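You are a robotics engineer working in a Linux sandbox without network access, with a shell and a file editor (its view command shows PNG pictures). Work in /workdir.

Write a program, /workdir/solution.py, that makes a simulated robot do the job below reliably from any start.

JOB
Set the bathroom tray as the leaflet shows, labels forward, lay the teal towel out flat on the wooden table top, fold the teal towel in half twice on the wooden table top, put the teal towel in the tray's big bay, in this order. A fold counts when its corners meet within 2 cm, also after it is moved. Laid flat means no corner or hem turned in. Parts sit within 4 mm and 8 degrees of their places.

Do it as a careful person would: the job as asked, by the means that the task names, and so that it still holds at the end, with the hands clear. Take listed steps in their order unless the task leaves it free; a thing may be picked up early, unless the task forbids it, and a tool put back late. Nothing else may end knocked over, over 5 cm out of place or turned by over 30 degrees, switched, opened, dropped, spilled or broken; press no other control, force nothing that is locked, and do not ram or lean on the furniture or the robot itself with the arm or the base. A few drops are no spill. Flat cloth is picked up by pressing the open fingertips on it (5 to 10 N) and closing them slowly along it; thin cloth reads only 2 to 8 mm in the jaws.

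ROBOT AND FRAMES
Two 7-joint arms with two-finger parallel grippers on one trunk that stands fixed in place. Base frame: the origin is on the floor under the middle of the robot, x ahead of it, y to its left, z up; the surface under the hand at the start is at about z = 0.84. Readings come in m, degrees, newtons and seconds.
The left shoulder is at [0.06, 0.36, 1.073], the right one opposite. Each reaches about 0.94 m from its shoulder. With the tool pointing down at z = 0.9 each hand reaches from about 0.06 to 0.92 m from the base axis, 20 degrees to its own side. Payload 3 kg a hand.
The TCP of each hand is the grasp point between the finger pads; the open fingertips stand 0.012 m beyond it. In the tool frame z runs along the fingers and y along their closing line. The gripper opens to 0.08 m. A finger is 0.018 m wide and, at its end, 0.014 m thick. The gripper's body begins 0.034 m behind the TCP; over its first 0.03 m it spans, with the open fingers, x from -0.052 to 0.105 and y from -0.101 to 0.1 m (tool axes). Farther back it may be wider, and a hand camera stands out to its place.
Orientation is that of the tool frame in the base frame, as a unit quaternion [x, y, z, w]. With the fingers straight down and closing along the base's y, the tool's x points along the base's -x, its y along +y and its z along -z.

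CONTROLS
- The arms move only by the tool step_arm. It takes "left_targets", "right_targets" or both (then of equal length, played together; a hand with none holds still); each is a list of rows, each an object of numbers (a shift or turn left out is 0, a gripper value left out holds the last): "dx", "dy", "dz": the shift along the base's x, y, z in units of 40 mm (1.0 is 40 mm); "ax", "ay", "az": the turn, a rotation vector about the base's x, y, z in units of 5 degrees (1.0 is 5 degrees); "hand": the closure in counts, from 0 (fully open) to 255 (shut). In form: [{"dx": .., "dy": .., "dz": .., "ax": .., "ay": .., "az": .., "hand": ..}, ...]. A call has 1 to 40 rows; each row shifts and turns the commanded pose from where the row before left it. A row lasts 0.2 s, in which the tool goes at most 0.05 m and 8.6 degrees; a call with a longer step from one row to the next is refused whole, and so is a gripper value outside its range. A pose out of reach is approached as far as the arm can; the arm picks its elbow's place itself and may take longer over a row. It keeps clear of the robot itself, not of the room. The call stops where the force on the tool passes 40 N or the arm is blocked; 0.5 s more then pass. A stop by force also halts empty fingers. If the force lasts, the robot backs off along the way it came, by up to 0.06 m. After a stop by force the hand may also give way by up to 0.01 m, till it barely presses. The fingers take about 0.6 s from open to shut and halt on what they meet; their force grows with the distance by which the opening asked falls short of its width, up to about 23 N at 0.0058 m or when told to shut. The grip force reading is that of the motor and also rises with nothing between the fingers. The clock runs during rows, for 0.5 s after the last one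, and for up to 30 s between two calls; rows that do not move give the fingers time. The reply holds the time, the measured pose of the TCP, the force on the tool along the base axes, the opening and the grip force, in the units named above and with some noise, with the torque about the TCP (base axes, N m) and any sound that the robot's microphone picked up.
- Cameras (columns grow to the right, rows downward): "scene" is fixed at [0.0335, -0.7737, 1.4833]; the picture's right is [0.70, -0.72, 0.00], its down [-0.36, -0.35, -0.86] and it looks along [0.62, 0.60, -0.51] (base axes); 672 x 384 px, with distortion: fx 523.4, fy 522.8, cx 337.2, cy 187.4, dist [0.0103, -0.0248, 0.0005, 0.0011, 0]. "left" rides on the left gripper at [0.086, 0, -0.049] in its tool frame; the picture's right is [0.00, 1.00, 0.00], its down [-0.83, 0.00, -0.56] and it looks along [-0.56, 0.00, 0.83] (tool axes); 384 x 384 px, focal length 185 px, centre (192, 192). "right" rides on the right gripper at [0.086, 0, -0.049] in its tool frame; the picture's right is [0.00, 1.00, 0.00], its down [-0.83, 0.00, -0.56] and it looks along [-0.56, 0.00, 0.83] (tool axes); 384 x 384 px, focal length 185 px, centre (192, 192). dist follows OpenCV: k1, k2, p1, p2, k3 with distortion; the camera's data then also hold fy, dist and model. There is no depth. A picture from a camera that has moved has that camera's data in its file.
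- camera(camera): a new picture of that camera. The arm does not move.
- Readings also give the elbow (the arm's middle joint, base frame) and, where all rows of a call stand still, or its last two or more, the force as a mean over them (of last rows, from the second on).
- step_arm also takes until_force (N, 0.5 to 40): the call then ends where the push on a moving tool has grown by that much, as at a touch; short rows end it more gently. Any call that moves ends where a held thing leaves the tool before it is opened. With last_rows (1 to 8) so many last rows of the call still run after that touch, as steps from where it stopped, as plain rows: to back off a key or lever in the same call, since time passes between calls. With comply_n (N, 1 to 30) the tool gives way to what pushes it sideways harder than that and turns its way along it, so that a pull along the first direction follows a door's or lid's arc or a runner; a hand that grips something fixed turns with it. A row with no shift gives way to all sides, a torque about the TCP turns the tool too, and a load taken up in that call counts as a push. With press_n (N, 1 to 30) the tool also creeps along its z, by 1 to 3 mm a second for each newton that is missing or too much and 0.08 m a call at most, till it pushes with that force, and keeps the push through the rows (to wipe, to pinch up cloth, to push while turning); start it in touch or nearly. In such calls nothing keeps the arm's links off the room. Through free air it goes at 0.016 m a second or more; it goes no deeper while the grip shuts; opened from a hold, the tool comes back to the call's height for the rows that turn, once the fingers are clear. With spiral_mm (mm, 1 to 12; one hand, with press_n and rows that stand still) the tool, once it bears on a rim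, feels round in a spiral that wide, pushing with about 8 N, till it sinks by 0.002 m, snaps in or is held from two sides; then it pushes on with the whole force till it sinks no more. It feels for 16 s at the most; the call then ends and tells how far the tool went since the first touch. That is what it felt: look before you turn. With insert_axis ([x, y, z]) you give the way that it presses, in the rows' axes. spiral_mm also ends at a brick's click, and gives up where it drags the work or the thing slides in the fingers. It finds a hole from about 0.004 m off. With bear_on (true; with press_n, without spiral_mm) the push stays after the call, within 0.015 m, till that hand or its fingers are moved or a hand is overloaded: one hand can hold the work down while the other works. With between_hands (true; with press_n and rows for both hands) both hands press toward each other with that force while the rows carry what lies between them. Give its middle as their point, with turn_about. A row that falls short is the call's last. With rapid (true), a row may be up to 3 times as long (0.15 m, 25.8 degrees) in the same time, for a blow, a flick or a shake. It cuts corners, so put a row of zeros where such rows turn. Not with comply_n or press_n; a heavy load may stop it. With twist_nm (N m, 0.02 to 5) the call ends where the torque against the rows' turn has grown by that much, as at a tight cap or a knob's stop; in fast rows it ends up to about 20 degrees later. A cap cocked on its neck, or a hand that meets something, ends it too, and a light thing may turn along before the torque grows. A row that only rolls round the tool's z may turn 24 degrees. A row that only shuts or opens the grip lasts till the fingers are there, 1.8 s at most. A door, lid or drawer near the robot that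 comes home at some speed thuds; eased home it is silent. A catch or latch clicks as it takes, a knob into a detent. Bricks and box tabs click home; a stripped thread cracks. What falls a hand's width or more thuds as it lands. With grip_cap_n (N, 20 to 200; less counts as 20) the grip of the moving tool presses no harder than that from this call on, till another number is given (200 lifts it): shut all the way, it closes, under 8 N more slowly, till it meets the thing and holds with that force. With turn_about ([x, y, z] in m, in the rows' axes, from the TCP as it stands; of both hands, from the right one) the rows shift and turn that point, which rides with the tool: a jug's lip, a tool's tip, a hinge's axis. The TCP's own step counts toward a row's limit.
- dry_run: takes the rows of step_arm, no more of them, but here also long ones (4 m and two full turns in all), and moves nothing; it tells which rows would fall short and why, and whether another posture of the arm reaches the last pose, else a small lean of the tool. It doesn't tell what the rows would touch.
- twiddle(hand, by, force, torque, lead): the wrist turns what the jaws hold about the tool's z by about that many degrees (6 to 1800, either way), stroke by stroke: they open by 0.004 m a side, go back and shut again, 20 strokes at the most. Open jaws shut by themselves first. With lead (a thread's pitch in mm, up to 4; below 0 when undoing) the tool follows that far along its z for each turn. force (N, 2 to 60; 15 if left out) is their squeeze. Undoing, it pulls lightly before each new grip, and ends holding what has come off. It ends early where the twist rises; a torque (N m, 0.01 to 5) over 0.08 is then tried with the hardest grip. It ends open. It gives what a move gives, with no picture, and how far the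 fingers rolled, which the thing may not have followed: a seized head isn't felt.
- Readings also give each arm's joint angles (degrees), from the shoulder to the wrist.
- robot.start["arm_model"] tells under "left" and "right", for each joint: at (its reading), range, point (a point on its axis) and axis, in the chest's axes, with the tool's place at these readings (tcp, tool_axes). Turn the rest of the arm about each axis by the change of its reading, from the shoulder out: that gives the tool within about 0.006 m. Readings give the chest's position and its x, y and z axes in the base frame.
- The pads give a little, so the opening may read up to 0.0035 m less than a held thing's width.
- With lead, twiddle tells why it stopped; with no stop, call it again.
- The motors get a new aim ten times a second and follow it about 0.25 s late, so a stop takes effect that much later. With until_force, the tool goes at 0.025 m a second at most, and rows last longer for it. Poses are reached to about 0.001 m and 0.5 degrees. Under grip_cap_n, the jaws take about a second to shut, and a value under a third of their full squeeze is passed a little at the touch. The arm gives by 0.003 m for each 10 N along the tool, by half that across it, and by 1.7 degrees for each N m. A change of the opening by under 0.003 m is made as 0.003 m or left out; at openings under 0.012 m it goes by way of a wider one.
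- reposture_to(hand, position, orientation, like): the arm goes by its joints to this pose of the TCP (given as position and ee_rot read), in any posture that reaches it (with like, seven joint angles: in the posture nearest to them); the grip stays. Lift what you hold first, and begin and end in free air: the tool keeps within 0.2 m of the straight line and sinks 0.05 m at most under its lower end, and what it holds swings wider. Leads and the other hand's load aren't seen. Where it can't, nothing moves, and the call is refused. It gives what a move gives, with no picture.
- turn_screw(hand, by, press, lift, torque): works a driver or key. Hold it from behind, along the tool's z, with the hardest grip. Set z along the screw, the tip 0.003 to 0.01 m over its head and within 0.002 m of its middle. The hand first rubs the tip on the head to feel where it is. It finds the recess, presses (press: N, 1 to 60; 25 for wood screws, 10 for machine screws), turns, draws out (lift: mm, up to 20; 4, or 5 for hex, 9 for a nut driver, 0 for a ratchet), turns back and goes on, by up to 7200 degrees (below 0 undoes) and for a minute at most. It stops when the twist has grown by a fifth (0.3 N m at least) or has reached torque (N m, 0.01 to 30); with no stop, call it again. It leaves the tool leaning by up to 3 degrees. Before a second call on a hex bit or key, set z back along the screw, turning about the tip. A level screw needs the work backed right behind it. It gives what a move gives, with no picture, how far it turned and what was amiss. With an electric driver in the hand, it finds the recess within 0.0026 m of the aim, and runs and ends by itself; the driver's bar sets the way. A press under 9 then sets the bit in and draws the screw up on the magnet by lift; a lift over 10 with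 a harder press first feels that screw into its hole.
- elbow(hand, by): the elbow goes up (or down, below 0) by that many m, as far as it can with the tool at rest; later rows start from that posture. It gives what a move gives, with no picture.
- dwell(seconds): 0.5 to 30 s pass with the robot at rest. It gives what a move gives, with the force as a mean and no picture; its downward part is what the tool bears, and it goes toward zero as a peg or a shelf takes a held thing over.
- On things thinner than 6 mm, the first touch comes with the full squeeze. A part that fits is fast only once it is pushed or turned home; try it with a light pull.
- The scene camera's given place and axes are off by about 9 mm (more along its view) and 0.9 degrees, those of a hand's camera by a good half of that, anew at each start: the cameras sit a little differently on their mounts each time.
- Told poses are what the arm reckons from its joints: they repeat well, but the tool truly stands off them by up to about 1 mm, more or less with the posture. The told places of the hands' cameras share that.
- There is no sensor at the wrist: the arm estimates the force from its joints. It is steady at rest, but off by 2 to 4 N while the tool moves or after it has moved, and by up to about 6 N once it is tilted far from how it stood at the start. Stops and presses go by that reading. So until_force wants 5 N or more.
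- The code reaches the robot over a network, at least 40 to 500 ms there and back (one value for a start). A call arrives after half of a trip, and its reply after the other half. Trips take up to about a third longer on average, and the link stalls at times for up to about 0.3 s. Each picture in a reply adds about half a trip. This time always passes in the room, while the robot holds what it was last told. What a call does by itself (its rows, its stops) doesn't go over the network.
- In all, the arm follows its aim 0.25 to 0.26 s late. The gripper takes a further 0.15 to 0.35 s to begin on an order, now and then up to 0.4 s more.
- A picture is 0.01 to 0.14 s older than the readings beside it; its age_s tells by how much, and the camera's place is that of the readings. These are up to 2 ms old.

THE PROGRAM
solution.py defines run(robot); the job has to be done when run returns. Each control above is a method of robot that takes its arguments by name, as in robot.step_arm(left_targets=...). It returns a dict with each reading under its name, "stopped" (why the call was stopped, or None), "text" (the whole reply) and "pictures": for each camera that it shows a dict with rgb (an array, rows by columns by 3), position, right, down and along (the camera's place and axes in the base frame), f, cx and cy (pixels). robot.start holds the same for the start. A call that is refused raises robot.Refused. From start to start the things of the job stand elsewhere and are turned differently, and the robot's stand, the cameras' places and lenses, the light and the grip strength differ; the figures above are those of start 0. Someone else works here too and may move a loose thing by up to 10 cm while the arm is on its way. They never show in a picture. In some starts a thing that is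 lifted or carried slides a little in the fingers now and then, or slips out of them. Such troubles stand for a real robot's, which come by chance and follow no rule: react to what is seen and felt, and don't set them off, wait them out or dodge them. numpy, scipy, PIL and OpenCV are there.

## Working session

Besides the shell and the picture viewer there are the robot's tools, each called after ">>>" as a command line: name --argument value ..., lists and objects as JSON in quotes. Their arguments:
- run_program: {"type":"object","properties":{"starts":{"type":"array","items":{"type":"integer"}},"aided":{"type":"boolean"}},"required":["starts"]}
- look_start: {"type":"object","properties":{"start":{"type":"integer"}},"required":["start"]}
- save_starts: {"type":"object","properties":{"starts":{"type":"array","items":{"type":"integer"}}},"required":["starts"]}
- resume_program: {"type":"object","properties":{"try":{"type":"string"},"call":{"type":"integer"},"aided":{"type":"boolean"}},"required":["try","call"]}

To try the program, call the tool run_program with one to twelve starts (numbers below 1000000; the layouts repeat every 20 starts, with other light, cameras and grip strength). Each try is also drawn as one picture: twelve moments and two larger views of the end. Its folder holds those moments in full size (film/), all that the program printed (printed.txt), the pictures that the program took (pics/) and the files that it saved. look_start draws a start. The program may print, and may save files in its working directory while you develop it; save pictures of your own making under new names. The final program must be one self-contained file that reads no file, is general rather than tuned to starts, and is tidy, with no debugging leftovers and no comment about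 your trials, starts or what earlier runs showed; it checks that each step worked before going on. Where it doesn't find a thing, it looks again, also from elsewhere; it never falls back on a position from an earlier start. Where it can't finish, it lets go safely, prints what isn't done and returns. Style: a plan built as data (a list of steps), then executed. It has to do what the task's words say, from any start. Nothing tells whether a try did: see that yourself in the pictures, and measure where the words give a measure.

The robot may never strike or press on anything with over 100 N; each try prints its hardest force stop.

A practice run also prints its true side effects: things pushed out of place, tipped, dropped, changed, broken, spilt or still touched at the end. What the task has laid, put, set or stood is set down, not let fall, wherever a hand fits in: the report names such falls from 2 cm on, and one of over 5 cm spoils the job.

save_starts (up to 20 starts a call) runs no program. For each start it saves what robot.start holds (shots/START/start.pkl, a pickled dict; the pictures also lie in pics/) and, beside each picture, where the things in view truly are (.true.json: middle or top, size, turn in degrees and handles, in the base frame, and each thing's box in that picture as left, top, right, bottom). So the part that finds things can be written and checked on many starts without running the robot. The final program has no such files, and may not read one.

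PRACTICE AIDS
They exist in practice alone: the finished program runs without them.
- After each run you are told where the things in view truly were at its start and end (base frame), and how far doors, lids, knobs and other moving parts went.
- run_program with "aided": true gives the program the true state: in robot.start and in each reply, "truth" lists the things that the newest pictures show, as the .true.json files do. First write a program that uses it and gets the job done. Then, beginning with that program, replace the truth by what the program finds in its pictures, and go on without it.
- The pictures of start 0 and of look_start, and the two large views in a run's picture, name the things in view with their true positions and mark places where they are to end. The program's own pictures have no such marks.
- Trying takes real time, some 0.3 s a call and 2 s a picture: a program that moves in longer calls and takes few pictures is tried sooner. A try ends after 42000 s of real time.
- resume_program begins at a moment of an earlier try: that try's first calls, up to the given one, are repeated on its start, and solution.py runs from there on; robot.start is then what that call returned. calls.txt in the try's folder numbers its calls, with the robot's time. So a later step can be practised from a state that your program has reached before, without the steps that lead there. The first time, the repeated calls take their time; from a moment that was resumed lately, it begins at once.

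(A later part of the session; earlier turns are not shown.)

>>> run_program --starts '[1094,1114,1088,1087,1107,1116,1081,1098,1097,1091,1093,1086]' --aided true

```text
start 1094: the program ran to its end; ended at 700 s after 297 calls; force stops 0; side effects: none; picture: runs/062_start1094/film.png
truly, at the start (base frame, m): shampoo refill middle [0.45, -0.059, 0.888], turned 149.0 degrees; shower gel refill middle [0.54, 0.145, 0.894], turned -111.0 degrees; body lotion refill middle [0.54, 0.062, 0.894], turned -70.0 degrees; tooth mug middle [0.45, 0.11, 0.887], turned -90.0 degrees; china soap dish middle [0.455, 0.018, 0.856], turned -10.0 degrees; lemon soap middle [0.356, 0.013, 0.856], turned 164.0 degrees; mug cover middle [0.36, -0.082, 0.848], turned -153.0 degrees; teal towel middle [0.461, -0.287, 0.86], its own corners [[0.541, -0.198, 0.843], [0.467, -0.272, 0.843], [0.289, -0.252, 0.843], [0.469, -0.449, 0.843]], 35% lying open; wooden table top top [0.695, -0.3, 0.84], turned -90.0 degrees; small cream tub middle [0.422, 0.601, 0.902], turned -90.0 degrees; yellow t-shirt middle [0.418, 0.407, 0.89], its own corners (two of the hem, then the upper outer ends) [[0.41, 0.487, 0.858], [0.421, 0.415, 0.857], [0.32, 0.358, 0.857], [0.494, 0.462, 0.857]], the middle of its top edge [0.394, 0.319, 0.864], 20% lying open; small blue tub middle [0.409, 0.411, 0.894], turned -90.0 degrees; face towel middle [0.72, 0.38, 1.039], its own corners [[0.852, 0.313, 1.037], [0.851, 0.318, 1.042], [0.59, 0.32, 1.043], [0.591, 0.316, 1.037]], 52% lying open; laundry scale pan middle [0.72, 0.38, 1.035], slid to 0.0003 (shut 0.0, open 0.03); laundry scale middle [0.716, 0.38, 0.915], turned -90.0 degrees; bathroom tray leaflet middle [0.795, -0.425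, 0.973], turned -90.0 degrees
truly, at the end (base frame, m): china soap dish middle [0.351, 0.209, 0.872], turned 90.0 degrees; lemon soap middle [0.352, 0.21, 0.883], turned -89.0 degrees; teal towel middle [0.461, 0.065, 0.857], its own corners [[0.566, 0.127, 0.854], [0.561, 0.121, 0.849], [0.557, 0.124, 0.869], [0.571, 0.126, 0.86]], 26% lying open; wooden table top top [0.695, -0.3, 0.84], turned -90.0 degrees; small blue tub middle [0.409, 0.411, 0.894], turned -90.0 degrees; face towel middle [0.72, 0.38, 1.039], its own corners [[0.852, 0.313, 1.037], [0.851, 0.318, 1.043], [0.59, 0.32, 1.043], [0.591, 0.316, 1.037]], 52% lying open; laundry scale pan middle [0.72, 0.38, 1.035], slid to 0.0001 (shut 0.0, open 0.03); film sleeve middle [0.6, -0.6, 0.84], its own corners [[0.66, -0.68, 0.84], [0.66, -0.52, 0.84], [0.54, -0.52, 0.84], [0.54, -0.68, 0.84]], 100% lying open
truly, parts that move: laundry scale pan slides from 0 (shut) to 30 (open) mm: 0.3 at the start, 0.1 to 0.3 on the way, 0.1 at the end; stud press lever turns from 0 (shut) to 38 (open) degrees: -0 at the start, -0 to -0 on the way, -0 at the end; stud press ram slides from 0 (shut) to 46 (open) mm: -0 at the start, -0 to -0 on the way, -0 at the end; spray bottle trigger turns from 0 (shut) to 20 (open) degrees: -0 at the start, -0 to -0 on the way, -0 at the end; bag sealer arm turns from 0 (shut) to 24 (open) degrees: -0 at the start, -0 to -0 on the way, -0 at the end

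start 1114: the program ran to its end; ended at 427 s after 240 calls; force stops 0; side effects: none; picture: runs/062_start1114/film.png
truly, at the start (base frame, m): shampoo refill middle [0.45, -0.059, 0.888], turned 149.0 degrees; shower gel refill middle [0.54, 0.145, 0.894], turned -111.0 degrees; body lotion refill middle [0.54, 0.062, 0.894], turned -70.0 degrees; tooth mug middle [0.45, 0.11, 0.887], turned -90.0 degrees; china soap dish middle [0.455, 0.018, 0.856], turned -10.0 degrees; lemon soap middle [0.356, 0.013, 0.856], turned 164.0 degrees; mug cover middle [0.36, -0.082, 0.848], turned -153.0 degrees; teal towel middle [0.461, -0.287, 0.86], its own corners [[0.541, -0.198, 0.843], [0.467, -0.272, 0.843], [0.289, -0.252, 0.843], [0.469, -0.449, 0.843]], 35% lying open; wooden table top top [0.695, -0.3, 0.84], turned -90.0 degrees; tray's big bay top [0.455, 0.064, 0.846], turned -90.0 degrees; stud press lever middle [0.806, 0.06, 1.162], turned to -0.0 degrees (shut 0.0, open 38.0); wooden bathroom tray middle [0.455, 0.11, 0.855], turned -90.0 degrees; bathroom tray leaflet middle [0.795, -0.425, 0.973], turned -90.0 degrees; film sleeve middle [0.6, -0.6, 0.84], its own corners [[0.66, -0.68, 0.84], [0.66, -0.52, 0.84], [0.54, -0.52, 0.84], [0.54, -0.68, 0.84]], 100% lying open; press stud middle [0.73, 0.005, 0.842], turned 90.0 degrees; press stud middle [0.73, 0.04, 0.842], turned 90.0 degrees
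truly, at the end (base frame, m): china soap dish middle [0.351, 0.209, 0.872], turned 90.0 degrees; lemon soap middle [0.35, 0.207, 0.883], turned 91.0 degrees; teal towel middle [0.452, 0.064, 0.858], its own corners [[0.559, 0.125, 0.854], [0.556, 0.118, 0.849], [0.553, 0.125, 0.868], [0.556, 0.13, 0.859]], 26% lying open; wooden table top top [0.695, -0.3, 0.84], turned -90.0 degrees; tray's big bay top [0.456, 0.064, 0.846], turned -90.0 degrees; yellow t-shirt middle [0.418, 0.407, 0.89], its own corners (two of the hem, then the upper outer ends) [[0.41, 0.487, 0.858], [0.421, 0.415, 0.857], [0.32, 0.358, 0.857], [0.494, 0.462, 0.857]], the middle of its top edge [0.394, 0.32, 0.864], 20% lying open; small cream tub middle [0.422, 0.601, 0.902], turned -90.0 degrees; small blue tub middle [0.409, 0.411, 0.894], turned -90.0 degrees; laundry scale pan middle [0.72, 0.38, 1.035], slid to 0.0003 (shut 0.0, open 0.03); film sleeve middle [0.6, -0.6, 0.84], its own corners [[0.66, -0.68, 0.84], [0.66, -0.52, 0.84], [0.54, -0.52, 0.84], [0.54, -0.68, 0.84]], 100% lying open
truly, parts that move: stud press lever turns from 0 (shut) to 38 (open) degrees: -0 at the start, -0 to -0 on the way, -0 at the end; stud press ram slides from 0 (shut) to 46 (open) mm: -0 at the start, -0 to -0 on the way, -0 at the end; laundry scale pan slides from 0 (shut) to 30 (open) mm: 0.3 at the start, 0.3 to 0.3 on the way, 0.3 at the end; spray bottle trigger turns from 0 (shut) to 20 (open) degrees: -0 at the start, -0 to -0 on the way, -0 at the end

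start 1088: the program ran to its end; ended at 506 s after 275 calls; force stops 1, the hardest at 40 N; side effects: none; picture: runs/062_start1088/film.png
truly, at the start (base frame, m): shampoo refill middle [0.54, -0.045, 0.894], turned -60.0 degrees; shower gel refill middle [0.514, 0.067, 0.894], turned 22.0 degrees; body lotion refill middle [0.54, 0.012, 0.894], turned -70.0 degrees; tooth mug middle [0.45, 0.06, 0.887], turned -90.0 degrees; china soap dish middle [0.455, -0.032, 0.856], turned -10.0 degrees; lemon soap middle [0.367, 0.045, 0.856], turned -102.0 degrees; mug cover middle [0.365, -0.04, 0.854], turned -90.0 degrees; teal towel middle [0.461, -0.337, 0.86], its own corners [[0.541, -0.248, 0.843], [0.467, -0.322, 0.843], [0.289, -0.302, 0.843], [0.469, -0.499, 0.843]], 35% lying open; wooden table top top [0.695, -0.35, 0.84], turned -90.0 degrees; tray's big bay top [0.455, 0.014, 0.846], turned -90.0 degrees; small cream tub middle [0.422, 0.551, 0.902], turned -90.0 degrees; yellow t-shirt middle [0.418, 0.357, 0.89], its own corners (two of the hem, then the upper outer ends) [[0.41, 0.437, 0.858], [0.421, 0.365, 0.857], [0.32, 0.308, 0.857], [0.494, 0.412, 0.857]], the middle of its top edge [0.394, 0.269, 0.864], 20% lying open; small blue tub middle [0.409, 0.361, 0.894], turned -90.0 degrees; face towel middle [0.72, 0.33, 1.039], its own corners [[0.852, 0.263, 1.037], [0.851, 0.268, 1.042], [0.59, 0.27, 1.043], [0.591, 0.266, 1.037]], 52% lying open; laundry scale pan middle [0.72, 0.33, 1.035], slid to 0.0003 (shut 0.0, open 0.03); bathroom tray leaflet middle [0.795, -0.475, 0.973], turned -90.0 degrees
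truly, at the end (base frame, m): body lotion refill middle [0.48, 0.158, 0.894], turned -91.0 degrees; tooth mug middle [0.426, 0.159, 0.887], turned -95.0 degrees; china soap dish middle [0.351, 0.159, 0.872], turned 91.0 degrees; lemon soap middle [0.352, 0.157, 0.883], turned -90.0 degrees; mug cover middle [0.427, 0.159, 0.923], turned -90.0 degrees; teal towel middle [0.46, 0.019, 0.857], its own corners [[0.56, 0.077, 0.854], [0.561, 0.075, 0.849], [0.558, 0.077, 0.87], [0.573, 0.076, 0.857]], 26% lying open; wooden table top top [0.695, -0.35, 0.84], turned -90.0 degrees; tray's big bay top [0.455, 0.014, 0.846], turned -90.0 degrees; small cream tub middle [0.422, 0.551, 0.902], turned -90.0 degrees; yellow t-shirt middle [0.418, 0.357, 0.89], its own corners (two of the hem, then the upper outer ends) [[0.41, 0.437, 0.858], [0.421, 0.365, 0.857], [0.32, 0.308, 0.857], [0.494, 0.412, 0.857]], the middle of its top edge [0.394, 0.269, 0.864], 20% lying open; small blue tub middle [0.409, 0.361, 0.894], turned -90.0 degrees; laundry scale pan middle [0.72, 0.33, 1.035], slid to 0.0003 (shut 0.0, open 0.03)
truly, parts that move: laundry scale pan slides from 0 (shut) to 30 (open) mm: 0.3 at the start, 0.3 to 0.3 on the way, 0.3 at the end; stud press ram slides from 0 (shut) to 46 (open) mm: -0 at the start, -0 to -0 on the way, -0 at the end; spray bottle trigger turns from 0 (shut) to 20 (open) degrees: -0 at the start, -0 to -0 on the way, -0 at the end; bag sealer arm turns from 0 (shut) to 24 (open) degrees: -0 at the start, -0 to -0 on the way, -0 at the end

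start 1087: the program ran to its end; ended at 501 s after 244 calls; force stops 0; side effects: none; picture: runs/062_start1087/film.png
truly, at the start (base frame, m): shampoo refill middle [0.629, -0.134, 0.894], turned -60.0 degrees; shower gel refill middle [0.645, -0.051, 0.894], turned 66.0 degrees; body lotion refill middle [0.516, -0.208, 0.888], turned -154.0 degrees; tooth mug middle [0.55, -0.04, 0.887], turned -90.0 degrees; china soap dish middle [0.555, -0.132, 0.856], turned -10.0 degrees; mug cover middle [0.465, -0.14, 0.854], turned -90.0 degrees; teal towel middle [0.561, -0.437, 0.86], its own corners [[0.641, -0.348, 0.843], [0.567, -0.422, 0.843], [0.389, -0.402, 0.843], [0.569, -0.599, 0.843]], 35% lying open; wooden table top top [0.795, -0.45, 0.84], turned -90.0 degrees; tray's big bay top [0.555, -0.086, 0.846], turned -90.0 degrees; small cream tub middle [0.522, 0.451, 0.902], turned -90.0 degrees; yellow t-shirt middle [0.518, 0.257, 0.89], its own corners (two of the hem, then the upper outer ends) [[0.51, 0.337, 0.858], [0.521, 0.266, 0.857], [0.42, 0.208, 0.857], [0.594, 0.312, 0.857]], the middle of its top edge [0.494, 0.17, 0.864], 20% lying open; small blue tub middle [0.509, 0.261, 0.894], turned -90.0 degrees
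truly, at the end (base frame, m): shampoo refill middle [0.664, 0.06, 0.894], turned -89.0 degrees; shower gel refill middle [0.623, 0.06, 0.894], turned -89.0 degrees; body lotion refill middle [0.58, 0.059, 0.894], turned -90.0 degrees; tooth mug middle [0.526, 0.059, 0.887], turned -120.0 degrees; china soap dish middle [0.451, 0.058, 0.872], turned 91.0 degrees; lemon soap middle [0.45, 0.059, 0.883], turned -90.0 degrees; mug cover middle [0.525, 0.058, 0.923], turned -89.0 degrees; teal towel middle [0.559, -0.09, 0.858], its own corners [[0.662, -0.027, 0.855], [0.662, -0.032, 0.849], [0.655, -0.022, 0.866], [0.655, -0.017, 0.858]], 26% lying open; wooden table top top [0.795, -0.45, 0.84], turned -90.0 degrees; tray's big bay top [0.555, -0.085, 0.846], turned -90.0 degrees; small cream tub middle [0.522, 0.451, 0.902], turned -90.0 degrees; yellow t-shirt middle [0.518, 0.257, 0.89], its own corners (two of the hem, then the upper outer ends) [[0.51, 0.337, 0.858], [0.521, 0.266, 0.857], [0.42, 0.208, 0.857], [0.594, 0.312, 0.857]], the middle of its top edge [0.494, 0.17, 0.864], 20% lying open; small blue tub middle [0.509, 0.261, 0.894], turned -90.0 degrees
truly, parts that move: laundry scale pan slides from 0 (shut) to 30 (open) mm: 0.3 at the start, 0.2 to 0.6 on the way, 0.2 at the end; stud press lever turns from 0 (shut) to 38 (open) degrees: -0 at the start, -0 to -0 on the way, -0 at the end; stud press ram slides from 0 (shut) to 46 (open) mm: -0 at the start, -0 to -0 on the way, -0 at the end; spray bottle trigger turns from 0 (shut) to 20 (open) degrees: -0 at the start, -0 to -0 on the way, -0 at the end; bag sealer arm turns from 0 (shut) to 24 (open) degrees: -0 at the start, -0 to -0 on the way, -0 at the end

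start 1107: the program ran to its end; ended at 578 s after 293 calls; force stops 0; side effects: none; picture: runs/062_start1107/film.png
truly, at the start (base frame, m): shampoo refill middle [0.629, -0.134, 0.894], turned -60.0 degrees; shower gel refill middle [0.645, -0.051, 0.894], turned 66.0 degrees; body lotion refill middle [0.516, -0.208, 0.888], turned -154.0 degrees; tooth mug middle [0.55, -0.04, 0.887], turned -90.0 degrees; china soap dish middle [0.555, -0.132, 0.856], turned -10.0 degrees; lemon soap middle [0.467, -0.055, 0.856], turned -102.0 degrees; mug cover middle [0.465, -0.14, 0.854], turned -90.0 degrees; teal towel middle [0.561, -0.437, 0.86], its own corners [[0.641, -0.348, 0.843], [0.567, -0.422, 0.843], [0.389, -0.402, 0.843], [0.569, -0.599, 0.843]], 35% lying open; wooden table top top [0.795, -0.45, 0.84], turned -90.0 degrees; tray's big bay top [0.555, -0.086, 0.846], turned -90.0 degrees; wooden bathroom tray middle [0.555, -0.04, 0.855], turned -90.0 degrees; yellow t-shirt middle [0.518, 0.257, 0.89], its own corners (two of the hem, then the upper outer ends) [[0.51, 0.337, 0.858], [0.521, 0.266, 0.857], [0.42, 0.208, 0.857], [0.594, 0.312, 0.857]], the middle of its top edge [0.494, 0.17, 0.864], 20% lying open; small blue tub middle [0.509, 0.261, 0.894], turned -90.0 degrees; stud press lever middle [0.906, -0.09, 1.162], turned to -0.0 degrees (shut 0.0, open 38.0); face towel middle [0.82, 0.23, 1.039], its own corners [[0.952, 0.164, 1.037], [0.951, 0.169, 1.042], [0.69, 0.17, 1.043], [0.691, 0.166, 1.037]], 52% lying open; laundry scale pan middle [0.82, 0.23, 1.035], slid to 0.0003 (shut 0.0, open 0.03)
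truly, at the end (base frame, m): shampoo refill middle [0.664, 0.058, 0.894], turned -91.0 degrees; shower gel refill middle [0.622, 0.059, 0.894], turned -90.0 degrees; body lotion refill middle [0.581, 0.06, 0.894], turned -88.0 degrees; tooth mug middle [0.526, 0.058, 0.887], turned -120.0 degrees; china soap dish middle [0.451, 0.059, 0.872], turned 90.0 degrees; mug cover middle [0.526, 0.058, 0.923], turned -90.0 degrees; teal towel middle [0.665, -0.455, 0.849], its own corners [[0.688, -0.68, 0.843], [0.607, -0.646, 0.843], [0.591, -0.252, 0.843], [0.599, -0.325, 0.843]], 51% lying open; wooden table top top [0.795, -0.45, 0.84], turned -90.0 degrees; tray's big bay top [0.555, -0.086, 0.846], turned -90.0 degrees; small cream tub middle [0.522, 0.451, 0.902], turned -90.0 degrees; yellow t-shirt middle [0.518, 0.257, 0.89], its own corners (two of the hem, then the upper outer ends) [[0.51, 0.337, 0.858], [0.521, 0.266, 0.857], [0.42, 0.208, 0.857], [0.594, 0.312, 0.857]], the middle of its top edge [0.494, 0.17, 0.864], 20% lying open; small blue tub middle [0.509, 0.261, 0.894], turned -90.0 degrees
truly, parts that move: stud press lever turns from 0 (shut) to 38 (open) degrees: -0 at the start, -0 to -0 on the way, -0 at the end; laundry scale pan slides from 0 (shut) to 30 (open) mm: 0.3 at the start, 0.3 to 0.3 on the way, 0.3 at the end; stud press ram slides from 0 (shut) to 46 (open) mm: -0 at the start, -0 to -0 on the way, -0 at the end; spray bottle trigger turns from 0 (shut) to 20 (open) degrees: -0 at the start, -0 to -0 on the way, -0 at the end

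start 1116: the program ran to its end; ended at 472 s after 244 calls; force stops 0; side effects: none; picture: runs/062_start1116/film.png
truly, at the start (base frame, m): shampoo refill middle [0.54, -0.145, 0.894], turned -60.0 degrees; shower gel refill middle [0.521, -0.028, 0.894], turned 88.0 degrees; body lotion refill middle [0.54, -0.088, 0.894], turned -70.0 degrees; tooth mug middle [0.45, -0.04, 0.887], turned -90.0 degrees; china soap dish middle [0.455, -0.132, 0.856], turned -10.0 degrees; lemon soap middle [0.367, -0.055, 0.856], turned -102.0 degrees; mug cover middle [0.365, -0.14, 0.854], turned -90.0 degrees; teal towel middle [0.461, -0.437, 0.86], its own corners [[0.541, -0.348, 0.843], [0.467, -0.422, 0.843], [0.289, -0.402, 0.843], [0.469, -0.599, 0.843]], 35% lying open; wooden table top top [0.695, -0.45, 0.84], turned -90.0 degrees; tray's big bay top [0.455, -0.086, 0.846], turned -90.0 degrees; wooden bathroom tray middle [0.455, -0.04, 0.855], turned -90.0 degrees; yellow t-shirt middle [0.418, 0.257, 0.89], its own corners (two of the hem, then the upper outer ends) [[0.41, 0.337, 0.858], [0.421, 0.265, 0.857], [0.32, 0.208, 0.857], [0.494, 0.312, 0.857]], the middle of its top edge [0.394, 0.17, 0.864], 20% lying open; small blue tub middle [0.409, 0.261, 0.894], turned -90.0 degrees; stud press lever middle [0.806, -0.09, 1.162], turned to -0.0 degrees (shut 0.0, open 38.0); face towel middle [0.72, 0.23, 1.039], its own corners [[0.852, 0.164, 1.037], [0.851, 0.169, 1.042], [0.59, 0.17, 1.043], [0.591, 0.166, 1.037]], 52% lying open; laundry scale pan middle [0.72, 0.23, 1.035], slid to 0.0003 (shut 0.0, open 0.03)
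truly, at the end (base frame, m): shampoo refill middle [0.564, 0.059, 0.894], turned -90.0 degrees; shower gel refill middle [0.522, 0.057, 0.894], turned -88.0 degrees; body lotion refill middle [0.481, 0.059, 0.894], turned -92.0 degrees; tooth mug middle [0.427, 0.058, 0.887], turned -120.0 degrees; china soap dish middle [0.351, 0.058, 0.872], turned 90.0 degrees; lemon soap middle [0.351, 0.057, 0.883], turned -90.0 degrees; mug cover middle [0.428, 0.058, 0.923], turned -91.0 degrees; teal towel middle [0.472, -0.087, 0.857], its own corners [[0.579, -0.031, 0.854], [0.573, -0.028, 0.849], [0.566, -0.028, 0.867], [0.582, -0.03, 0.859]], 26% lying open; wooden table top top [0.695, -0.45, 0.84], turned -90.0 degrees; tray's big bay top [0.455, -0.086, 0.846], turned -90.0 degrees; small cream tub middle [0.422, 0.451, 0.902], turned -90.0 degrees; yellow t-shirt middle [0.418, 0.257, 0.89], its own corners (two of the hem, then the upper outer ends) [[0.41, 0.337, 0.858], [0.421, 0.265, 0.857], [0.32, 0.208, 0.857], [0.494, 0.312, 0.857]], the middle of its top edge [0.394, 0.17, 0.864], 20% lying open; small blue tub middle [0.409, 0.261, 0.894], turned -90.0 degrees
truly, parts that move: stud press lever turns from 0 (shut) to 38 (open) degrees: -0 at the start, -0 to -0 on the way, -0 at the end; laundry scale pan slides from 0 (shut) to 30 (open) mm: 0.3 at the start, 0.3 to 0.3 on the way, 0.3 at the end; stud press ram slides from 0 (shut) to 46 (open) mm: -0 at the start, -0 to -0 on the way, -0 at the end; spray bottle trigger turns from 0 (shut) to 20 (open) degrees: -0 at the start, -0 to -0 on the way, -0 at the end

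start 1081: the program ran to its end; ended at 500 s after 267 calls; force stops 0; side effects: none; picture: runs/062_start1081/film.png
truly, at the start (base frame, m): shampoo refill middle [0.514, -0.16, 0.888], turned 31.0 degrees; shower gel refill middle [0.523, 0.019, 0.894], turned 11.0 degrees; body lotion refill middle [0.541, -0.073, 0.894], turned 133.0 degrees; tooth mug middle [0.456, 0.024, 0.887], turned 69.0 degrees; china soap dish middle [0.455, -0.082, 0.856], turned -10.0 degrees; lemon soap middle [0.367, -0.005, 0.856], turned -102.0 degrees; mug cover middle [0.365, -0.09, 0.854], turned -90.0 degrees; teal towel middle [0.461, -0.387, 0.86], its own corners [[0.541, -0.298, 0.843], [0.467, -0.372, 0.843], [0.289, -0.352, 0.843], [0.469, -0.549, 0.843]], 35% lying open; wooden table top top [0.695, -0.4, 0.84], turned -90.0 degrees; tray's big bay top [0.455, -0.036, 0.846], turned -90.0 degrees; stud press lever middle [0.806, -0.04, 1.162], turned to -0.0 degrees (shut 0.0, open 38.0); wooden bathroom tray middle [0.455, 0.01, 0.855], turned -90.0 degrees; bathroom tray leaflet middle [0.795, -0.525, 0.973], turned -90.0 degrees; face towel middle [0.72, 0.28, 1.039], its own corners [[0.852, 0.214, 1.037], [0.851, 0.219, 1.042], [0.59, 0.22, 1.043], [0.591, 0.216, 1.037]], 52% lying open; laundry scale pan middle [0.72, 0.28, 1.035], slid to 0.0003 (shut 0.0, open 0.03); stud press ram middle [0.855, -0.04, 0.986], slid to -0.0 (shut 0.0, open 0.046)
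truly, at the end (base frame, m): shampoo refill middle [0.566, 0.108, 0.894], turned -89.0 degrees; shower gel refill middle [0.524, 0.108, 0.894], turned -90.0 degrees; body lotion refill middle [0.482, 0.109, 0.894], turned -92.0 degrees; tooth mug middle [0.428, 0.109, 0.887], turned 113.0 degrees; china soap dish middle [0.351, 0.108, 0.872], turned 90.0 degrees; lemon soap middle [0.353, 0.109, 0.883], turned -90.0 degrees; mug cover middle [0.427, 0.11, 0.923], turned -45.0 degrees; teal towel middle [0.456, -0.042, 0.858], its own corners [[0.556, 0.026, 0.854], [0.549, 0.026, 0.849], [0.551, 0.024, 0.866], [0.564, 0.026, 0.859]], 25% lying open; wooden table top top [0.695, -0.4, 0.84], turned -90.0 degrees; tray's big bay top [0.455, -0.036, 0.846], turned -90.0 degrees; small cream tub middle [0.422, 0.501, 0.902], turned -90.0 degrees; yellow t-shirt middle [0.418, 0.307, 0.89], its own corners (two of the hem, then the upper outer ends) [[0.41, 0.387, 0.858], [0.421, 0.315, 0.857], [0.32, 0.258, 0.857], [0.494, 0.362, 0.857]], the middle of its top edge [0.394, 0.22, 0.864], 20% lying open; small blue tub middle [0.409, 0.311, 0.894], turned -90.0 degrees
truly, parts that move: stud press lever turns from 0 (shut) to 38 (open) degrees: -0 at the start, -0 to -0 on the way, -0 at the end; laundry scale pan slides from 0 (shut) to 30 (open) mm: 0.3 at the start, 0.3 to 0.3 on the way, 0.3 at the end; stud press ram slides from 0 (shut) to 46 (open) mm: -0 at the start, -0 to -0 on the way, -0 at the end; spray bottle trigger turns from 0 (shut) to 20 (open) degrees: -0 at the start, -0 to -0 on the way, -0 at the end

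start 1098: the program ran to its end; ended at 520 s after 259 calls; force stops 0; side effects: none; picture: runs/062_start1098/film.png
truly, at the start (base frame, m): shampoo refill middle [0.546, -0.009, 0.888], turned -112.0 degrees; shower gel refill middle [0.474, -0.011, 0.888], turned 7.0 degrees; body lotion refill middle [0.59, 0.112, 0.894], turned -70.0 degrees; tooth mug middle [0.52, 0.139, 0.887], turned 5.0 degrees; china soap dish middle [0.505, 0.068, 0.856], turned -10.0 degrees; lemon soap middle [0.417, 0.145, 0.856], turned -102.0 degrees; mug cover middle [0.415, 0.06, 0.854], turned -90.0 degrees; teal towel middle [0.511, -0.237, 0.86], its own corners [[0.591, -0.148, 0.843], [0.517, -0.222, 0.843], [0.339, -0.202, 0.843], [0.519, -0.399, 0.843]], 35% lying open; wooden table top top [0.745, -0.25, 0.84], turned -90.0 degrees; tray's big bay top [0.505, 0.114, 0.846], turned -90.0 degrees; stud press lever middle [0.856, 0.11, 1.162], turned to -0.0 degrees (shut 0.0, open 38.0); wooden bathroom tray middle [0.505, 0.16, 0.855], turned -90.0 degrees; stud press ram middle [0.905, 0.11, 0.986], slid to -0.0 (shut 0.0, open 0.046); face towel middle [0.77, 0.43, 1.039], its own corners [[0.902, 0.363, 1.037], [0.901, 0.368, 1.042], [0.64, 0.37, 1.043], [0.641, 0.366, 1.037]], 52% lying open; laundry scale pan middle [0.77, 0.43, 1.035], slid to 0.0003 (shut 0.0, open 0.03)
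truly, at the end (base frame, m): china soap dish middle [0.402, 0.259, 0.872], turned 90.0 degrees; lemon soap middle [0.403, 0.26, 0.883], turned -90.0 degrees; teal towel middle [0.516, 0.113, 0.857], its own corners [[0.62, 0.172, 0.854], [0.618, 0.166, 0.849], [0.616, 0.169, 0.866], [0.629, 0.17, 0.859]], 26% lying open; wooden table top top [0.745, -0.25, 0.84], turned -90.0 degrees; tray's big bay top [0.505, 0.114, 0.846], turned -90.0 degrees; yellow t-shirt middle [0.468, 0.457, 0.89], its own corners (two of the hem, then the upper outer ends) [[0.46, 0.537, 0.858], [0.471, 0.465, 0.857], [0.37, 0.408, 0.857], [0.544, 0.512, 0.857]], the middle of its top edge [0.444, 0.369, 0.864], 20% lying open; small blue tub middle [0.459, 0.461, 0.894], turned -90.0 degrees
truly, parts that move: stud press lever turns from 0 (shut) to 38 (open) degrees: -0 at the start, -0 to -0 on the way, -0 at the end; stud press ram slides from 0 (shut) to 46 (open) mm: -0 at the start, -0 to -0 on the way, -0 at the end; laundry scale pan slides from 0 (shut) to 30 (open) mm: 0.3 at the start, 0.3 to 0.3 on the way, 0.3 at the end; spray bottle trigger turns from 0 (shut) to 20 (open) degrees: -0 at the start, -0 to -0 on the way, -0 at the end

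start 1097: the program ran to its end; ended at 464 s after 242 calls; force stops 0; side effects: none; picture: runs/062_start1097/film.png
truly, at the start (base frame, m): shampoo refill middle [0.566, -0.058, 0.888], turned -102.0 degrees; shower gel refill middle [0.618, 0.13, 0.894], turned -24.0 degrees; body lotion refill middle [0.64, 0.062, 0.894], turned -70.0 degrees; tooth mug middle [0.55, 0.11, 0.887], turned -90.0 degrees; china soap dish middle [0.555, 0.018, 0.856], turned -10.0 degrees; lemon soap middle [0.494, -0.094, 0.85], turned -174.0 degrees; mug cover middle [0.466, 0.025, 0.854], turned -93.0 degrees; teal towel middle [0.561, -0.287, 0.86], its own corners [[0.641, -0.198, 0.843], [0.567, -0.272, 0.843], [0.389, -0.252, 0.843], [0.569, -0.449, 0.843]], 35% lying open; wooden table top top [0.795, -0.3, 0.84], turned -90.0 degrees; tray's big bay top [0.555, 0.064, 0.846], turned -90.0 degrees; wooden bathroom tray middle [0.555, 0.11, 0.855], turned -90.0 degrees; yellow t-shirt middle [0.518, 0.407, 0.89], its own corners (two of the hem, then the upper outer ends) [[0.51, 0.487, 0.858], [0.521, 0.416, 0.857], [0.42, 0.358, 0.857], [0.594, 0.462, 0.857]], the middle of its top edge [0.494, 0.32, 0.864], 20% lying open; stud press lever middle [0.906, 0.06, 1.162], turned to -0.0 degrees (shut 0.0, open 38.0); small blue tub middle [0.509, 0.411, 0.894], turned -90.0 degrees; face towel middle [0.82, 0.38, 1.039], its own corners [[0.952, 0.314, 1.037], [0.951, 0.319, 1.042], [0.69, 0.32, 1.043], [0.691, 0.316, 1.037]], 52% lying open; laundry scale pan middle [0.82, 0.38, 1.035], slid to 0.0003 (shut 0.0, open 0.03)
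truly, at the end (base frame, m): shampoo refill middle [0.666, 0.209, 0.894], turned -90.0 degrees; shower gel refill middle [0.624, 0.209, 0.894], turned -92.0 degrees; body lotion refill middle [0.581, 0.209, 0.894], turned -92.0 degrees; tooth mug middle [0.527, 0.209, 0.887], turned -44.0 degrees; china soap dish middle [0.452, 0.208, 0.872], turned 91.0 degrees; lemon soap middle [0.452, 0.208, 0.883], turned -90.0 degrees; mug cover middle [0.527, 0.21, 0.923], turned -93.0 degrees; teal towel middle [0.564, 0.059, 0.858], its own corners [[0.668, 0.117, 0.849], [0.652, 0.135, 0.849], [0.665, 0.121, 0.865], [0.668, 0.126, 0.855]], 27% lying open; wooden table top top [0.795, -0.3, 0.84], turned -90.0 degrees; tray's big bay top [0.555, 0.064, 0.846], turned -90.0 degrees; yellow t-shirt middle [0.518, 0.407, 0.89], its own corners (two of the hem, then the upper outer ends) [[0.51, 0.487, 0.858], [0.521, 0.416, 0.857], [0.42, 0.358, 0.857], [0.594, 0.462, 0.857]], the middle of its top edge [0.494, 0.32, 0.864], 20% lying open; small blue tub middle [0.509, 0.411, 0.894], turned -90.0 degrees; small cream tub middle [0.522, 0.601, 0.902], turned -90.0 degrees
truly, parts that move: stud press lever turns from 0 (shut) to 38 (open) degrees: -0 at the start, -0 to -0 on the way, -0 at the end; laundry scale pan slides from 0 (shut) to 30 (open) mm: 0.3 at the start, 0.3 to 0.3 on the way, 0.3 at the end; stud press ram slides from 0 (shut) to 46 (open) mm: -0 at the start, -0 to -0 on the way, -0 at the end; spray bottle trigger turns from 0 (shut) to 20 (open) degrees: -0 at the start, -0 to -0 on the way, -0 at the end; bag sealer arm turns from 0 (shut) to 24 (open) degrees: -0 at the start, -0 to -0 on the way, -0 at the end

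start 1091: the program ran to its end; ended at 772 s after 379 calls; force stops 0; side effects: none; picture: runs/062_start1091/film.png
truly, at the start (base frame, m): shampoo refill middle [0.59, -0.095, 0.894], turned -60.0 degrees; shower gel refill middle [0.558, -0.161, 0.888], turned 135.0 degrees; body lotion refill middle [0.579, 0.028, 0.894], turned -69.0 degrees; tooth mug middle [0.491, 0.019, 0.887], turned 145.0 degrees; china soap dish middle [0.505, -0.082, 0.856], turned -10.0 degrees; lemon soap middle [0.414, -0.048, 0.856], turned -123.0 degrees; mug cover middle [0.401, -0.181, 0.848], turned -86.0 degrees; teal towel middle [0.511, -0.387, 0.86], its own corners [[0.591, -0.298, 0.843], [0.517, -0.372, 0.843], [0.339, -0.352, 0.843], [0.519, -0.549, 0.843]], 35% lying open; wooden table top top [0.745, -0.4, 0.84], turned -90.0 degrees; tray's big bay top [0.505, -0.036, 0.846], turned -90.0 degrees; wooden bathroom tray middle [0.505, 0.01, 0.855], turned -90.0 degrees; stud press lever middle [0.856, -0.04, 1.162], turned to -0.0 degrees (shut 0.0, open 38.0); face towel middle [0.77, 0.28, 1.039], its own corners [[0.902, 0.214, 1.037], [0.901, 0.219, 1.042], [0.64, 0.22, 1.043], [0.641, 0.216, 1.037]], 52% lying open; laundry scale pan middle [0.77, 0.28, 1.035], slid to 0.0003 (shut 0.0, open 0.03); yellow t-shirt middle [0.468, 0.307, 0.89], its own corners (two of the hem, then the upper outer ends) [[0.46, 0.387, 0.858], [0.471, 0.316, 0.857], [0.37, 0.258, 0.857], [0.544, 0.362, 0.857]], the middle of its top edge [0.444, 0.22, 0.864], 20% lying open; small blue tub middle [0.459, 0.311, 0.894], turned -90.0 degrees
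truly, at the end (base frame, m): shampoo refill middle [0.615, 0.11, 0.894], turned -92.0 degrees; body lotion refill middle [0.532, 0.108, 0.894], turned -95.0 degrees; tooth mug middle [0.479, 0.108, 0.887], turned -162.0 degrees; china soap dish middle [0.402, 0.108, 0.872], turned 90.0 degrees; lemon soap middle [0.405, 0.109, 0.883], turned -91.0 degrees; mug cover middle [0.48, 0.108, 0.923], turned -57.0 degrees; teal towel middle [0.51, -0.036, 0.857], its own corners [[0.621, 0.024, 0.853], [0.608, 0.02, 0.849], [0.609, 0.021, 0.868], [0.619, 0.022, 0.859]], 27% lying open; wooden table top top [0.745, -0.4, 0.84], turned -90.0 degrees; tray's big bay top [0.506, -0.035, 0.846], turned -90.0 degrees; small cream tub middle [0.472, 0.501, 0.902], turned -90.0 degrees; yellow t-shirt middle [0.468, 0.307, 0.89], its own corners (two of the hem, then the upper outer ends) [[0.46, 0.387, 0.858], [0.471, 0.316, 0.857], [0.37, 0.258, 0.857], [0.544, 0.362, 0.857]], the middle of its top edge [0.444, 0.22, 0.864], 20% lying open; small blue tub middle [0.459, 0.311, 0.894], turned -90.0 degrees
truly, parts that move: stud press lever turns from 0 (shut) to 38 (open) degrees: -0 at the start, -0 to -0 on the way, -0 at the end; laundry scale pan slides from 0 (shut) to 30 (open) mm: 0.3 at the start, 0.3 to 0.3 on the way, 0.3 at the end; stud press ram slides from 0 (shut) to 46 (open) mm: -0 at the start, -0 to -0 on the way, -0 at the end; spray bottle trigger turns from 0 (shut) to 20 (open) degrees: -0 at the start, -0 to -0 on the way, -0 at the end; bag sealer arm turns from 0 (shut) to 24 (open) degrees: -0 at the start, -0 to -0 on the way, -0 at the end

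start 1093: the program ran to its end; ended at 526 s after 285 calls; force stops 0; side effects: none; picture: runs/062_start1093/film.png
truly, at the start (base frame, m): shampoo refill middle [0.556, -0.111, 0.888], turned -138.0 degrees; shower gel refill middle [0.59, 0.07, 0.894], turned -125.0 degrees; body lotion refill middle [0.59, 0.012, 0.894], turned -70.0 degrees; tooth mug middle [0.484, 0.075, 0.887], turned -172.0 degrees; china soap dish middle [0.47, -0.036, 0.856], turned 173.0 degrees; lemon soap middle [0.399, 0.001, 0.856], turned -88.0 degrees; mug cover middle [0.392, -0.146, 0.848], turned 15.0 degrees; teal towel middle [0.511, -0.337, 0.86], its own corners [[0.591, -0.248, 0.843], [0.517, -0.322, 0.843], [0.339, -0.302, 0.843], [0.519, -0.499, 0.843]], 35% lying open; wooden table top top [0.745, -0.35, 0.84], turned -90.0 degrees; tray's big bay top [0.505, 0.014, 0.846], turned -90.0 degrees; wooden bathroom tray middle [0.505, 0.06, 0.855], turned -90.0 degrees; stud press lever middle [0.856, 0.01, 1.162], turned to -0.0 degrees (shut 0.0, open 38.0); film sleeve middle [0.65, -0.65, 0.84], its own corners [[0.71, -0.73, 0.84], [0.71, -0.57, 0.84], [0.59, -0.57, 0.84], [0.59, -0.73, 0.84]], 100% lying open; bathroom tray leaflet middle [0.845, -0.475, 0.973], turned -90.0 degrees; press stud middle [0.78, -0.01, 0.842], turned 90.0 degrees; press stud middle [0.78, 0.025, 0.842], turned 90.0 degrees
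truly, at the end (base frame, m): shampoo refill middle [0.616, 0.159, 0.894], turned -91.0 degrees; shower gel refill middle [0.574, 0.159, 0.894], turned -90.0 degrees; body lotion refill middle [0.531, 0.158, 0.894], turned -91.0 degrees; tooth mug middle [0.478, 0.158, 0.887], turned -127.0 degrees; china soap dish middle [0.402, 0.158, 0.872], turned -90.0 degrees; lemon soap middle [0.402, 0.16, 0.883], turned -90.0 degrees; mug cover middle [0.477, 0.157, 0.923], turned 30.0 degrees; teal towel middle [0.512, 0.014, 0.857], its own corners [[0.619, 0.075, 0.854], [0.616, 0.074, 0.849], [0.608, 0.075, 0.866], [0.617, 0.076, 0.86]], 26% lying open; wooden table top top [0.745, -0.35, 0.84], turned -90.0 degrees; tray's big bay top [0.505, 0.014, 0.846], turned -90.0 degrees; yellow t-shirt middle [0.468, 0.357, 0.89], its own corners (two of the hem, then the upper outer ends) [[0.46, 0.437, 0.858], [0.471, 0.366, 0.857], [0.37, 0.308, 0.857], [0.544, 0.412, 0.857]], the middle of its top edge [0.444, 0.27, 0.864], 20% lying open; small blue tub middle [0.459, 0.361, 0.894], turned -90.0 degrees
truly, parts that move: stud press lever turns from 0 (shut) to 38 (open) degrees: -0 at the start, -0 to -0 on the way, -0 at the end; laundry scale pan slides from 0 (shut) to 30 (open) mm: 0.3 at the start, 0.3 to 0.3 on the way, 0.3 at the end; stud press ram slides from 0 (shut) to 46 (open) mm: -0 at the start, -0 to -0 on the way, -0 at the end; bag sealer arm turns from 0 (shut) to 24 (open) degrees: -0 at the start, -0 to -0 on the way, -0 at the end

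start 1086: the program ran to its end; ended at 499 s after 268 calls; force stops 0; side effects: none; picture: runs/062_start1086/film.png
truly, at the start (base frame, m): shampoo refill middle [0.59, -0.045, 0.894], turned -60.0 degrees; shower gel refill middle [0.564, 0.034, 0.894], turned -147.0 degrees; body lotion refill middle [0.518, -0.112, 0.888], turned 24.0 degrees; tooth mug middle [0.458, 0.045, 0.887], turned 81.0 degrees; china soap dish middle [0.505, -0.032, 0.856], turned -10.0 degrees; lemon soap middle [0.418, -0.149, 0.85], turned 125.0 degrees; mug cover middle [0.415, -0.04, 0.854], turned -90.0 degrees; teal towel middle [0.511, -0.337, 0.86], its own corners [[0.591, -0.248, 0.843], [0.517, -0.322, 0.843], [0.339, -0.302, 0.843], [0.519, -0.499, 0.843]], 35% lying open; wooden table top top [0.745, -0.35, 0.84], turned -90.0 degrees; tray's big bay top [0.505, 0.014, 0.846], turned -90.0 degrees; wooden bathroom tray middle [0.505, 0.06, 0.855], turned -90.0 degrees; yellow t-shirt middle [0.468, 0.357, 0.89], its own corners (two of the hem, then the upper outer ends) [[0.46, 0.437, 0.858], [0.471, 0.366, 0.857], [0.37, 0.308, 0.857], [0.544, 0.412, 0.857]], the middle of its top edge [0.444, 0.27, 0.864], 20% lying open; small blue tub middle [0.459, 0.361, 0.894], turned -90.0 degrees; bathroom tray leaflet middle [0.845, -0.475, 0.973], turned -90.0 degrees; film sleeve middle [0.65, -0.65, 0.84], its own corners [[0.71, -0.73, 0.84], [0.71, -0.57, 0.84], [0.59, -0.57, 0.84], [0.59, -0.73, 0.84]], 100% lying open
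truly, at the end (base frame, m): shower gel refill middle [0.572, 0.159, 0.894], turned -89.0 degrees; body lotion refill middle [0.53, 0.159, 0.894], turned -88.0 degrees; china soap dish middle [0.401, 0.158, 0.872], turned 90.0 degrees; lemon soap middle [0.402, 0.159, 0.883], turned 90.0 degrees; mug cover middle [0.477, 0.159, 0.923], turned -46.0 degrees; teal towel middle [0.512, 0.01, 0.857], its own corners [[0.613, 0.072, 0.854], [0.606, 0.077, 0.849], [0.601, 0.079, 0.866], [0.618, 0.076, 0.859]], 26% lying open; wooden table top top [0.745, -0.35, 0.84], turned -90.0 degrees; tray's big bay top [0.505, 0.014, 0.846], turned -90.0 degrees; small cream tub middle [0.472, 0.551, 0.902], turned -90.0 degrees; yellow t-shirt middle [0.468, 0.357, 0.89], its own corners (two of the hem, then the upper outer ends) [[0.46, 0.437, 0.858], [0.471, 0.366, 0.857], [0.37, 0.308, 0.857], [0.544, 0.412, 0.857]], the middle of its top edge [0.444, 0.27, 0.864], 20% lying open; small blue tub middle [0.459, 0.361, 0.894], turned -90.0 degrees
truly, parts that move: laundry scale pan slides from 0 (shut) to 30 (open) mm: 0.3 at the start, 0.3 to 0.3 on the way, 0.3 at the end; stud press ram slides from 0 (shut) to 46 (open) mm: -0 at the start, -0 to -0 on the way, -0 at the end; stud press lever turns from 0 (shut) to 38 (open) degrees: -0 at the start, -0 to -0 on the way, -0 at the end; spray bottle trigger turns from 0 (shut) to 20 (open) degrees: -0 at the start, -0 to -0 on the way, -0 at the end
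```

```bash
cd /workdir; python3 dev/st.py 62; python3 dev/st1.py 62; grep -HE '>> (setback|not done)|CRAMPED|passed its limit' runs/062_start*/log.txt | cut -c10-170
```

```text
62:1081 FOLD 0.0087 0.0072 -4 |  10   5 | u   1   4  -9 v   5   5   3 z 18 max 13
62:1081 STOW 0.0167 0.0141 -3 |  | u   7  15   2 v   0   0  -2 z 17 max 15
62:1086 FOLD 0.0103 0.0073 -3 |   8   1 | u  -4   0 -15 v   5   6   6 z 20 max 16
62:1086 STOW 0.0143 0.0128 -5 |  | u   7  12  -5 v  -5  -1   2 z 17 max 17
62:1087 FOLD 0.0076 0.0068 -1 |  15   5 | u  -6 -15 -20 v   7  13  10 z 19 max 22
62:1087 STOW 0.0129 0.0118 -9 |  | u   0  -7  -7 v   5  15  10 z 17 max 16
62:1088 FOLD 0.0082 0.0075 -1 |  16   8 | u  -3  -2 -16 v   6   7   4 z 22 max 16
62:1088 STOW 0.015 0.0133 -3 |  | u  -1  12  -3 v   2   1   2 z 21 max 15
62:1091 FOLD 0.0087 0.0071 -3 |  11   1 | u  -1  -4 -18 v   5   2   4 z 17 max 18
62:1091 STOW 0.0161 0.0129 -5 |  | u  13  11   1 v   4   2   1 z 19 max 13
62:1093 FOLD 0.0088 0.007 -0 |  12   3 | u  -5  -7 -21 v   8   7   8 z 17 max 22
62:1093 STOW 0.0187 0.0142 -4 |  | u   3   1  -8 v   1   2   1 z 17 max 11
62:1094 FOLD 0.01 0.0072 -2 |  11   4 | u  -5  -8 -21 v   8   7   6 z 17 max 21
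62:1094 STOW 0.0148 0.0136 -3 |  | u   5  10  -4 v   6   5   3 z 20 max 14
62:1097 FOLD 0.008 0.007 -2 |  12   4 | u   7   4  -8 v -13  -5  -8 z 17 max 15
62:1097 STOW 0.015 0.0123 -5 |  | u  16  16  13 v -18  -9 -14 z 16 max 24
62:1098 FOLD 0.0084 0.007 -3 |  13   5 | u   3   4  -8 v   4   5   3 z 17 max 12
62:1098 STOW 0.0161 0.0144 -6 |  | u   2  11  -2 v   6   4   3 z 17 max 13
62:1114 FOLD 0.0086 0.0073 -3 |  12   4 | u  -5 -11 -20 v   8  10   7 z 17 max 21
62:1114 STOW 0.015 0.0123 -5 |  | u   3   0  -3 v   7  12   7 z 19 max 12
62:1116 FOLD 0.0069 0.0062 -1 |  15   4 | u  -3  -4 -16 v   1   4   3 z 19 max 16
62:1116 STOW 0.015 0.0133 -7 |  | u   6   9  -7 v  -3  -2   0 z 18 max 16
62:1081 flat n 413 f 411 l 296 r 296 seen n 412 f 414 z 3 3 3 3 | strip n 402 f 412 lead 10 0 dx 5 6 z 14 15 mv [-2  1] [0 0] lean [0, 0] [0, 0] 6.1/6.1
62:1086 flat n 409 f 408 l 296 r 293 seen n 406 f 408 z 3 3 9 4 | strip n 399 f 411 lead 8 -4 dx 1 5 z 13 19 mv [-3  2] [ 1 -1] lean [0, 0] [0, 0] 6.6/6.2
62:1087 flat n 415 f 408 l 290 r 295 seen n 414 f 406 z 3 3 3 3 | strip n 390 f 411 lead 15 -6 dx 5 5 z 14 16 mv [1 3] [0 0] lean [0, 0] [0, 0] 6.5/6.1
62:1088 flat n 413 f 408 l 296 r 295 seen n 411 f 407 z 3 3 3 3 | strip n 394 f 414 lead 16 -4 dx 8 5 z 12 17 mv [-5  3] [-2 -3] lean [0, 0] [0, 5] 4.4/4.1
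62:1091 flat n 413 f 410 l 293 r 295 seen n 410 f 412 z 3 3 3 4 | strip n 398 f 411 lead 11 -2 dx 1 2 z 14 21 mv [-1  1] [1 0] lean [0, 0] [0, 0] 6.4/6.0
62:1093 flat n 411 f 408 l 296 r 297 seen n 409 f 409 z 3 3 3 4 | strip n 396 f 414 lead 12 -6 dx 3 7 z 13 16 mv [-3  3] [-3 -3] lean [0, 0] [0, 0] 6.5/5.9
62:1094 flat n 411 f 411 l 295 r 298 seen n 406 f 411 z 3 3 3 3 | strip n 398 f 414 lead 11 -5 dx 4 7 z 13 14 mv [-1  2] [-2 -1] lean [0, 0] [0, 18] 4.8/4.6
62:1097 flat n 410 f 410 l 295 r 297 seen n 408 f 407 z 3 3 3 3 | strip n 407 f 412 lead 12 7 dx 4 -12 z 13 9 mv [-3  3] [-2  1] lean [0, 0] [0, 0] 4.6/7.0
62:1098 flat n 410 f 409 l 294 r 296 seen n 406 f 410 z 3 3 3 3 | strip n 403 f 413 lead 13 3 dx 5 3 z 12 16 mv [-4  3] [ 0 -1] lean [0, 0] [0, 0] 6.7/6.1
62:1107 flat n 415 f 405 l 289 r 295 seen n 409 f 399 z 3 3 3 3 | strip n 380 f 410 lead 28 -2 dx 15 3 z 10 14 mv [-2  4] [ 0 -1] lean [0, 0] [0, 0] 6.2/6.2
62:1114 flat n 410 f 405 l 296 r 295 seen n 410 f 405 z 3 3 3 4 | strip n 393 f 411 lead 12 -6 dx 4 7 z 12 15 mv [-4  3] [-2 -3] lean [0, 0] [0, 18] 5.5/5.3
62:1116 flat n 415 f 409 l 293 r 292 seen n 412 f 405 z 3 3 9 3 | strip n 394 f 411 lead 15 -2 dx 4 1 z 13 16 mv [-2  2] [1 0] lean [0, 0] [0, 0] 4.4/6.2
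start1081/log.txt:   CRAMPED [57, 27, 10, 114, 3, 25, 65] [-12, -22, -18, 172, 10, 38, -129] carry_hem
start1081/log.txt:   CRAMPED [42, 37, 24, 103, -20, 44, -14] [-23, -7, -10, 168, -3, 19, -120] g
start1086/log.txt:>> setback: set the pink bottle: stopped in row 4 (left hand): the held thing left the tool; the commanded pose is now the measured one
start1086/log.txt:   CRAMPED [54, 23, 8, 121, 10, 23, 54] [-10, -19, -5, 169, 22, 36, -126] carry_hem
start1088/log.txt:   CRAMPED [58, 21, 7, 125, 10, 22, 58] [-39, -28, 27, 174, 40, 44, -139] carry_hem
start1088/log.txt:   CRAMPED [45, 28, 18, 117, -13, 37, -19] [-54, -13, 36, 170, 30, 24, -137] g
start1088/log.txt:   NOTE ['stopped in row 3 (right hand): the force on the tool passed its limit at 40 N (the readings are from after the stop); the commanded p
start1091/log.txt:>> setback: set the orange bottle: stopped in row 4 (left hand): the held thing left the tool; the commanded pose is now the measured one
start1091/log.txt:>> setback: set the orange bottle: stopped in row 4 (left hand): the held thing left the tool; the commanded pose is now the measured one
start1091/log.txt:>> setback: set the pink bottle: the pink bottle does not go into its place
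start1091/log.txt:   CRAMPED [51, 29, 13, 111, 1, 27, 63] [-14, -16, -11, 166, 17, 37, -131] carry_hem
start1093/log.txt:   CRAMPED [48, 24, 14, 121, 5, 23, 58] [-10, -18, -6, 169, 22, 35, -125] carry_hem
start1094/log.txt:   CRAMPED [53, 15, 10, 134, 12, 18, 53] [-53, -43, 57, 174, 64, 58, -145] carry_hem
start1094/log.txt:   CRAMPED [87, 23, -27, 126, 18, 34, -43] [-82, -28, 70, 167, 63, 51, -158] g
start1097/log.txt:>> setback: set the soap: the soap is not in the fingers
start1098/log.txt:   CRAMPED [48, 12, 9, 138, 19, 18, 41] [9, -20, -4, 172, 28, 30, -112] carry_hem
start1098/log.txt:   CRAMPED [44, 20, 9, 127, -6, 33, -34] [-8, -8, 4, 168, 0, 19, -94] g
start1107/log.txt:>> setback: fold the towel once: it did not come out right
start1107/log.txt:>> setback: lay the towel flat: stopped in row 3 (right hand): the held thing left the tool; the commanded pose is now the measured one
start1107/log.txt:>> setback: lay the towel flat: the right hand does not hold the towel as it should
start1107/log.txt:>> setback: lay the towel flat: the right hand does not hold the towel as it should
start1107/log.txt:>> setback: lay the towel flat: the right hand does not hold the towel as it should
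start1107/log.txt:>> not done: lay the towel flat, fold the towel once, fold the towel again, put the towel in the bay
start1114/log.txt:   CRAMPED [52, 15, 10, 134, 13, 18, 52] [-52, -42, 55, 174, 62, 57, -144] carry_hem
start1114/log.txt:   CRAMPED [93, 25, -32, 125, 23, 35, -47] [-81, -27, 68, 167, 62, 50, -158] g
start1116/log.txt:   CRAMPED [64, 30, 4, 108, 8, 28, -28] [24, -38, -71, 166, -36, 46, -101] carry_hem
```

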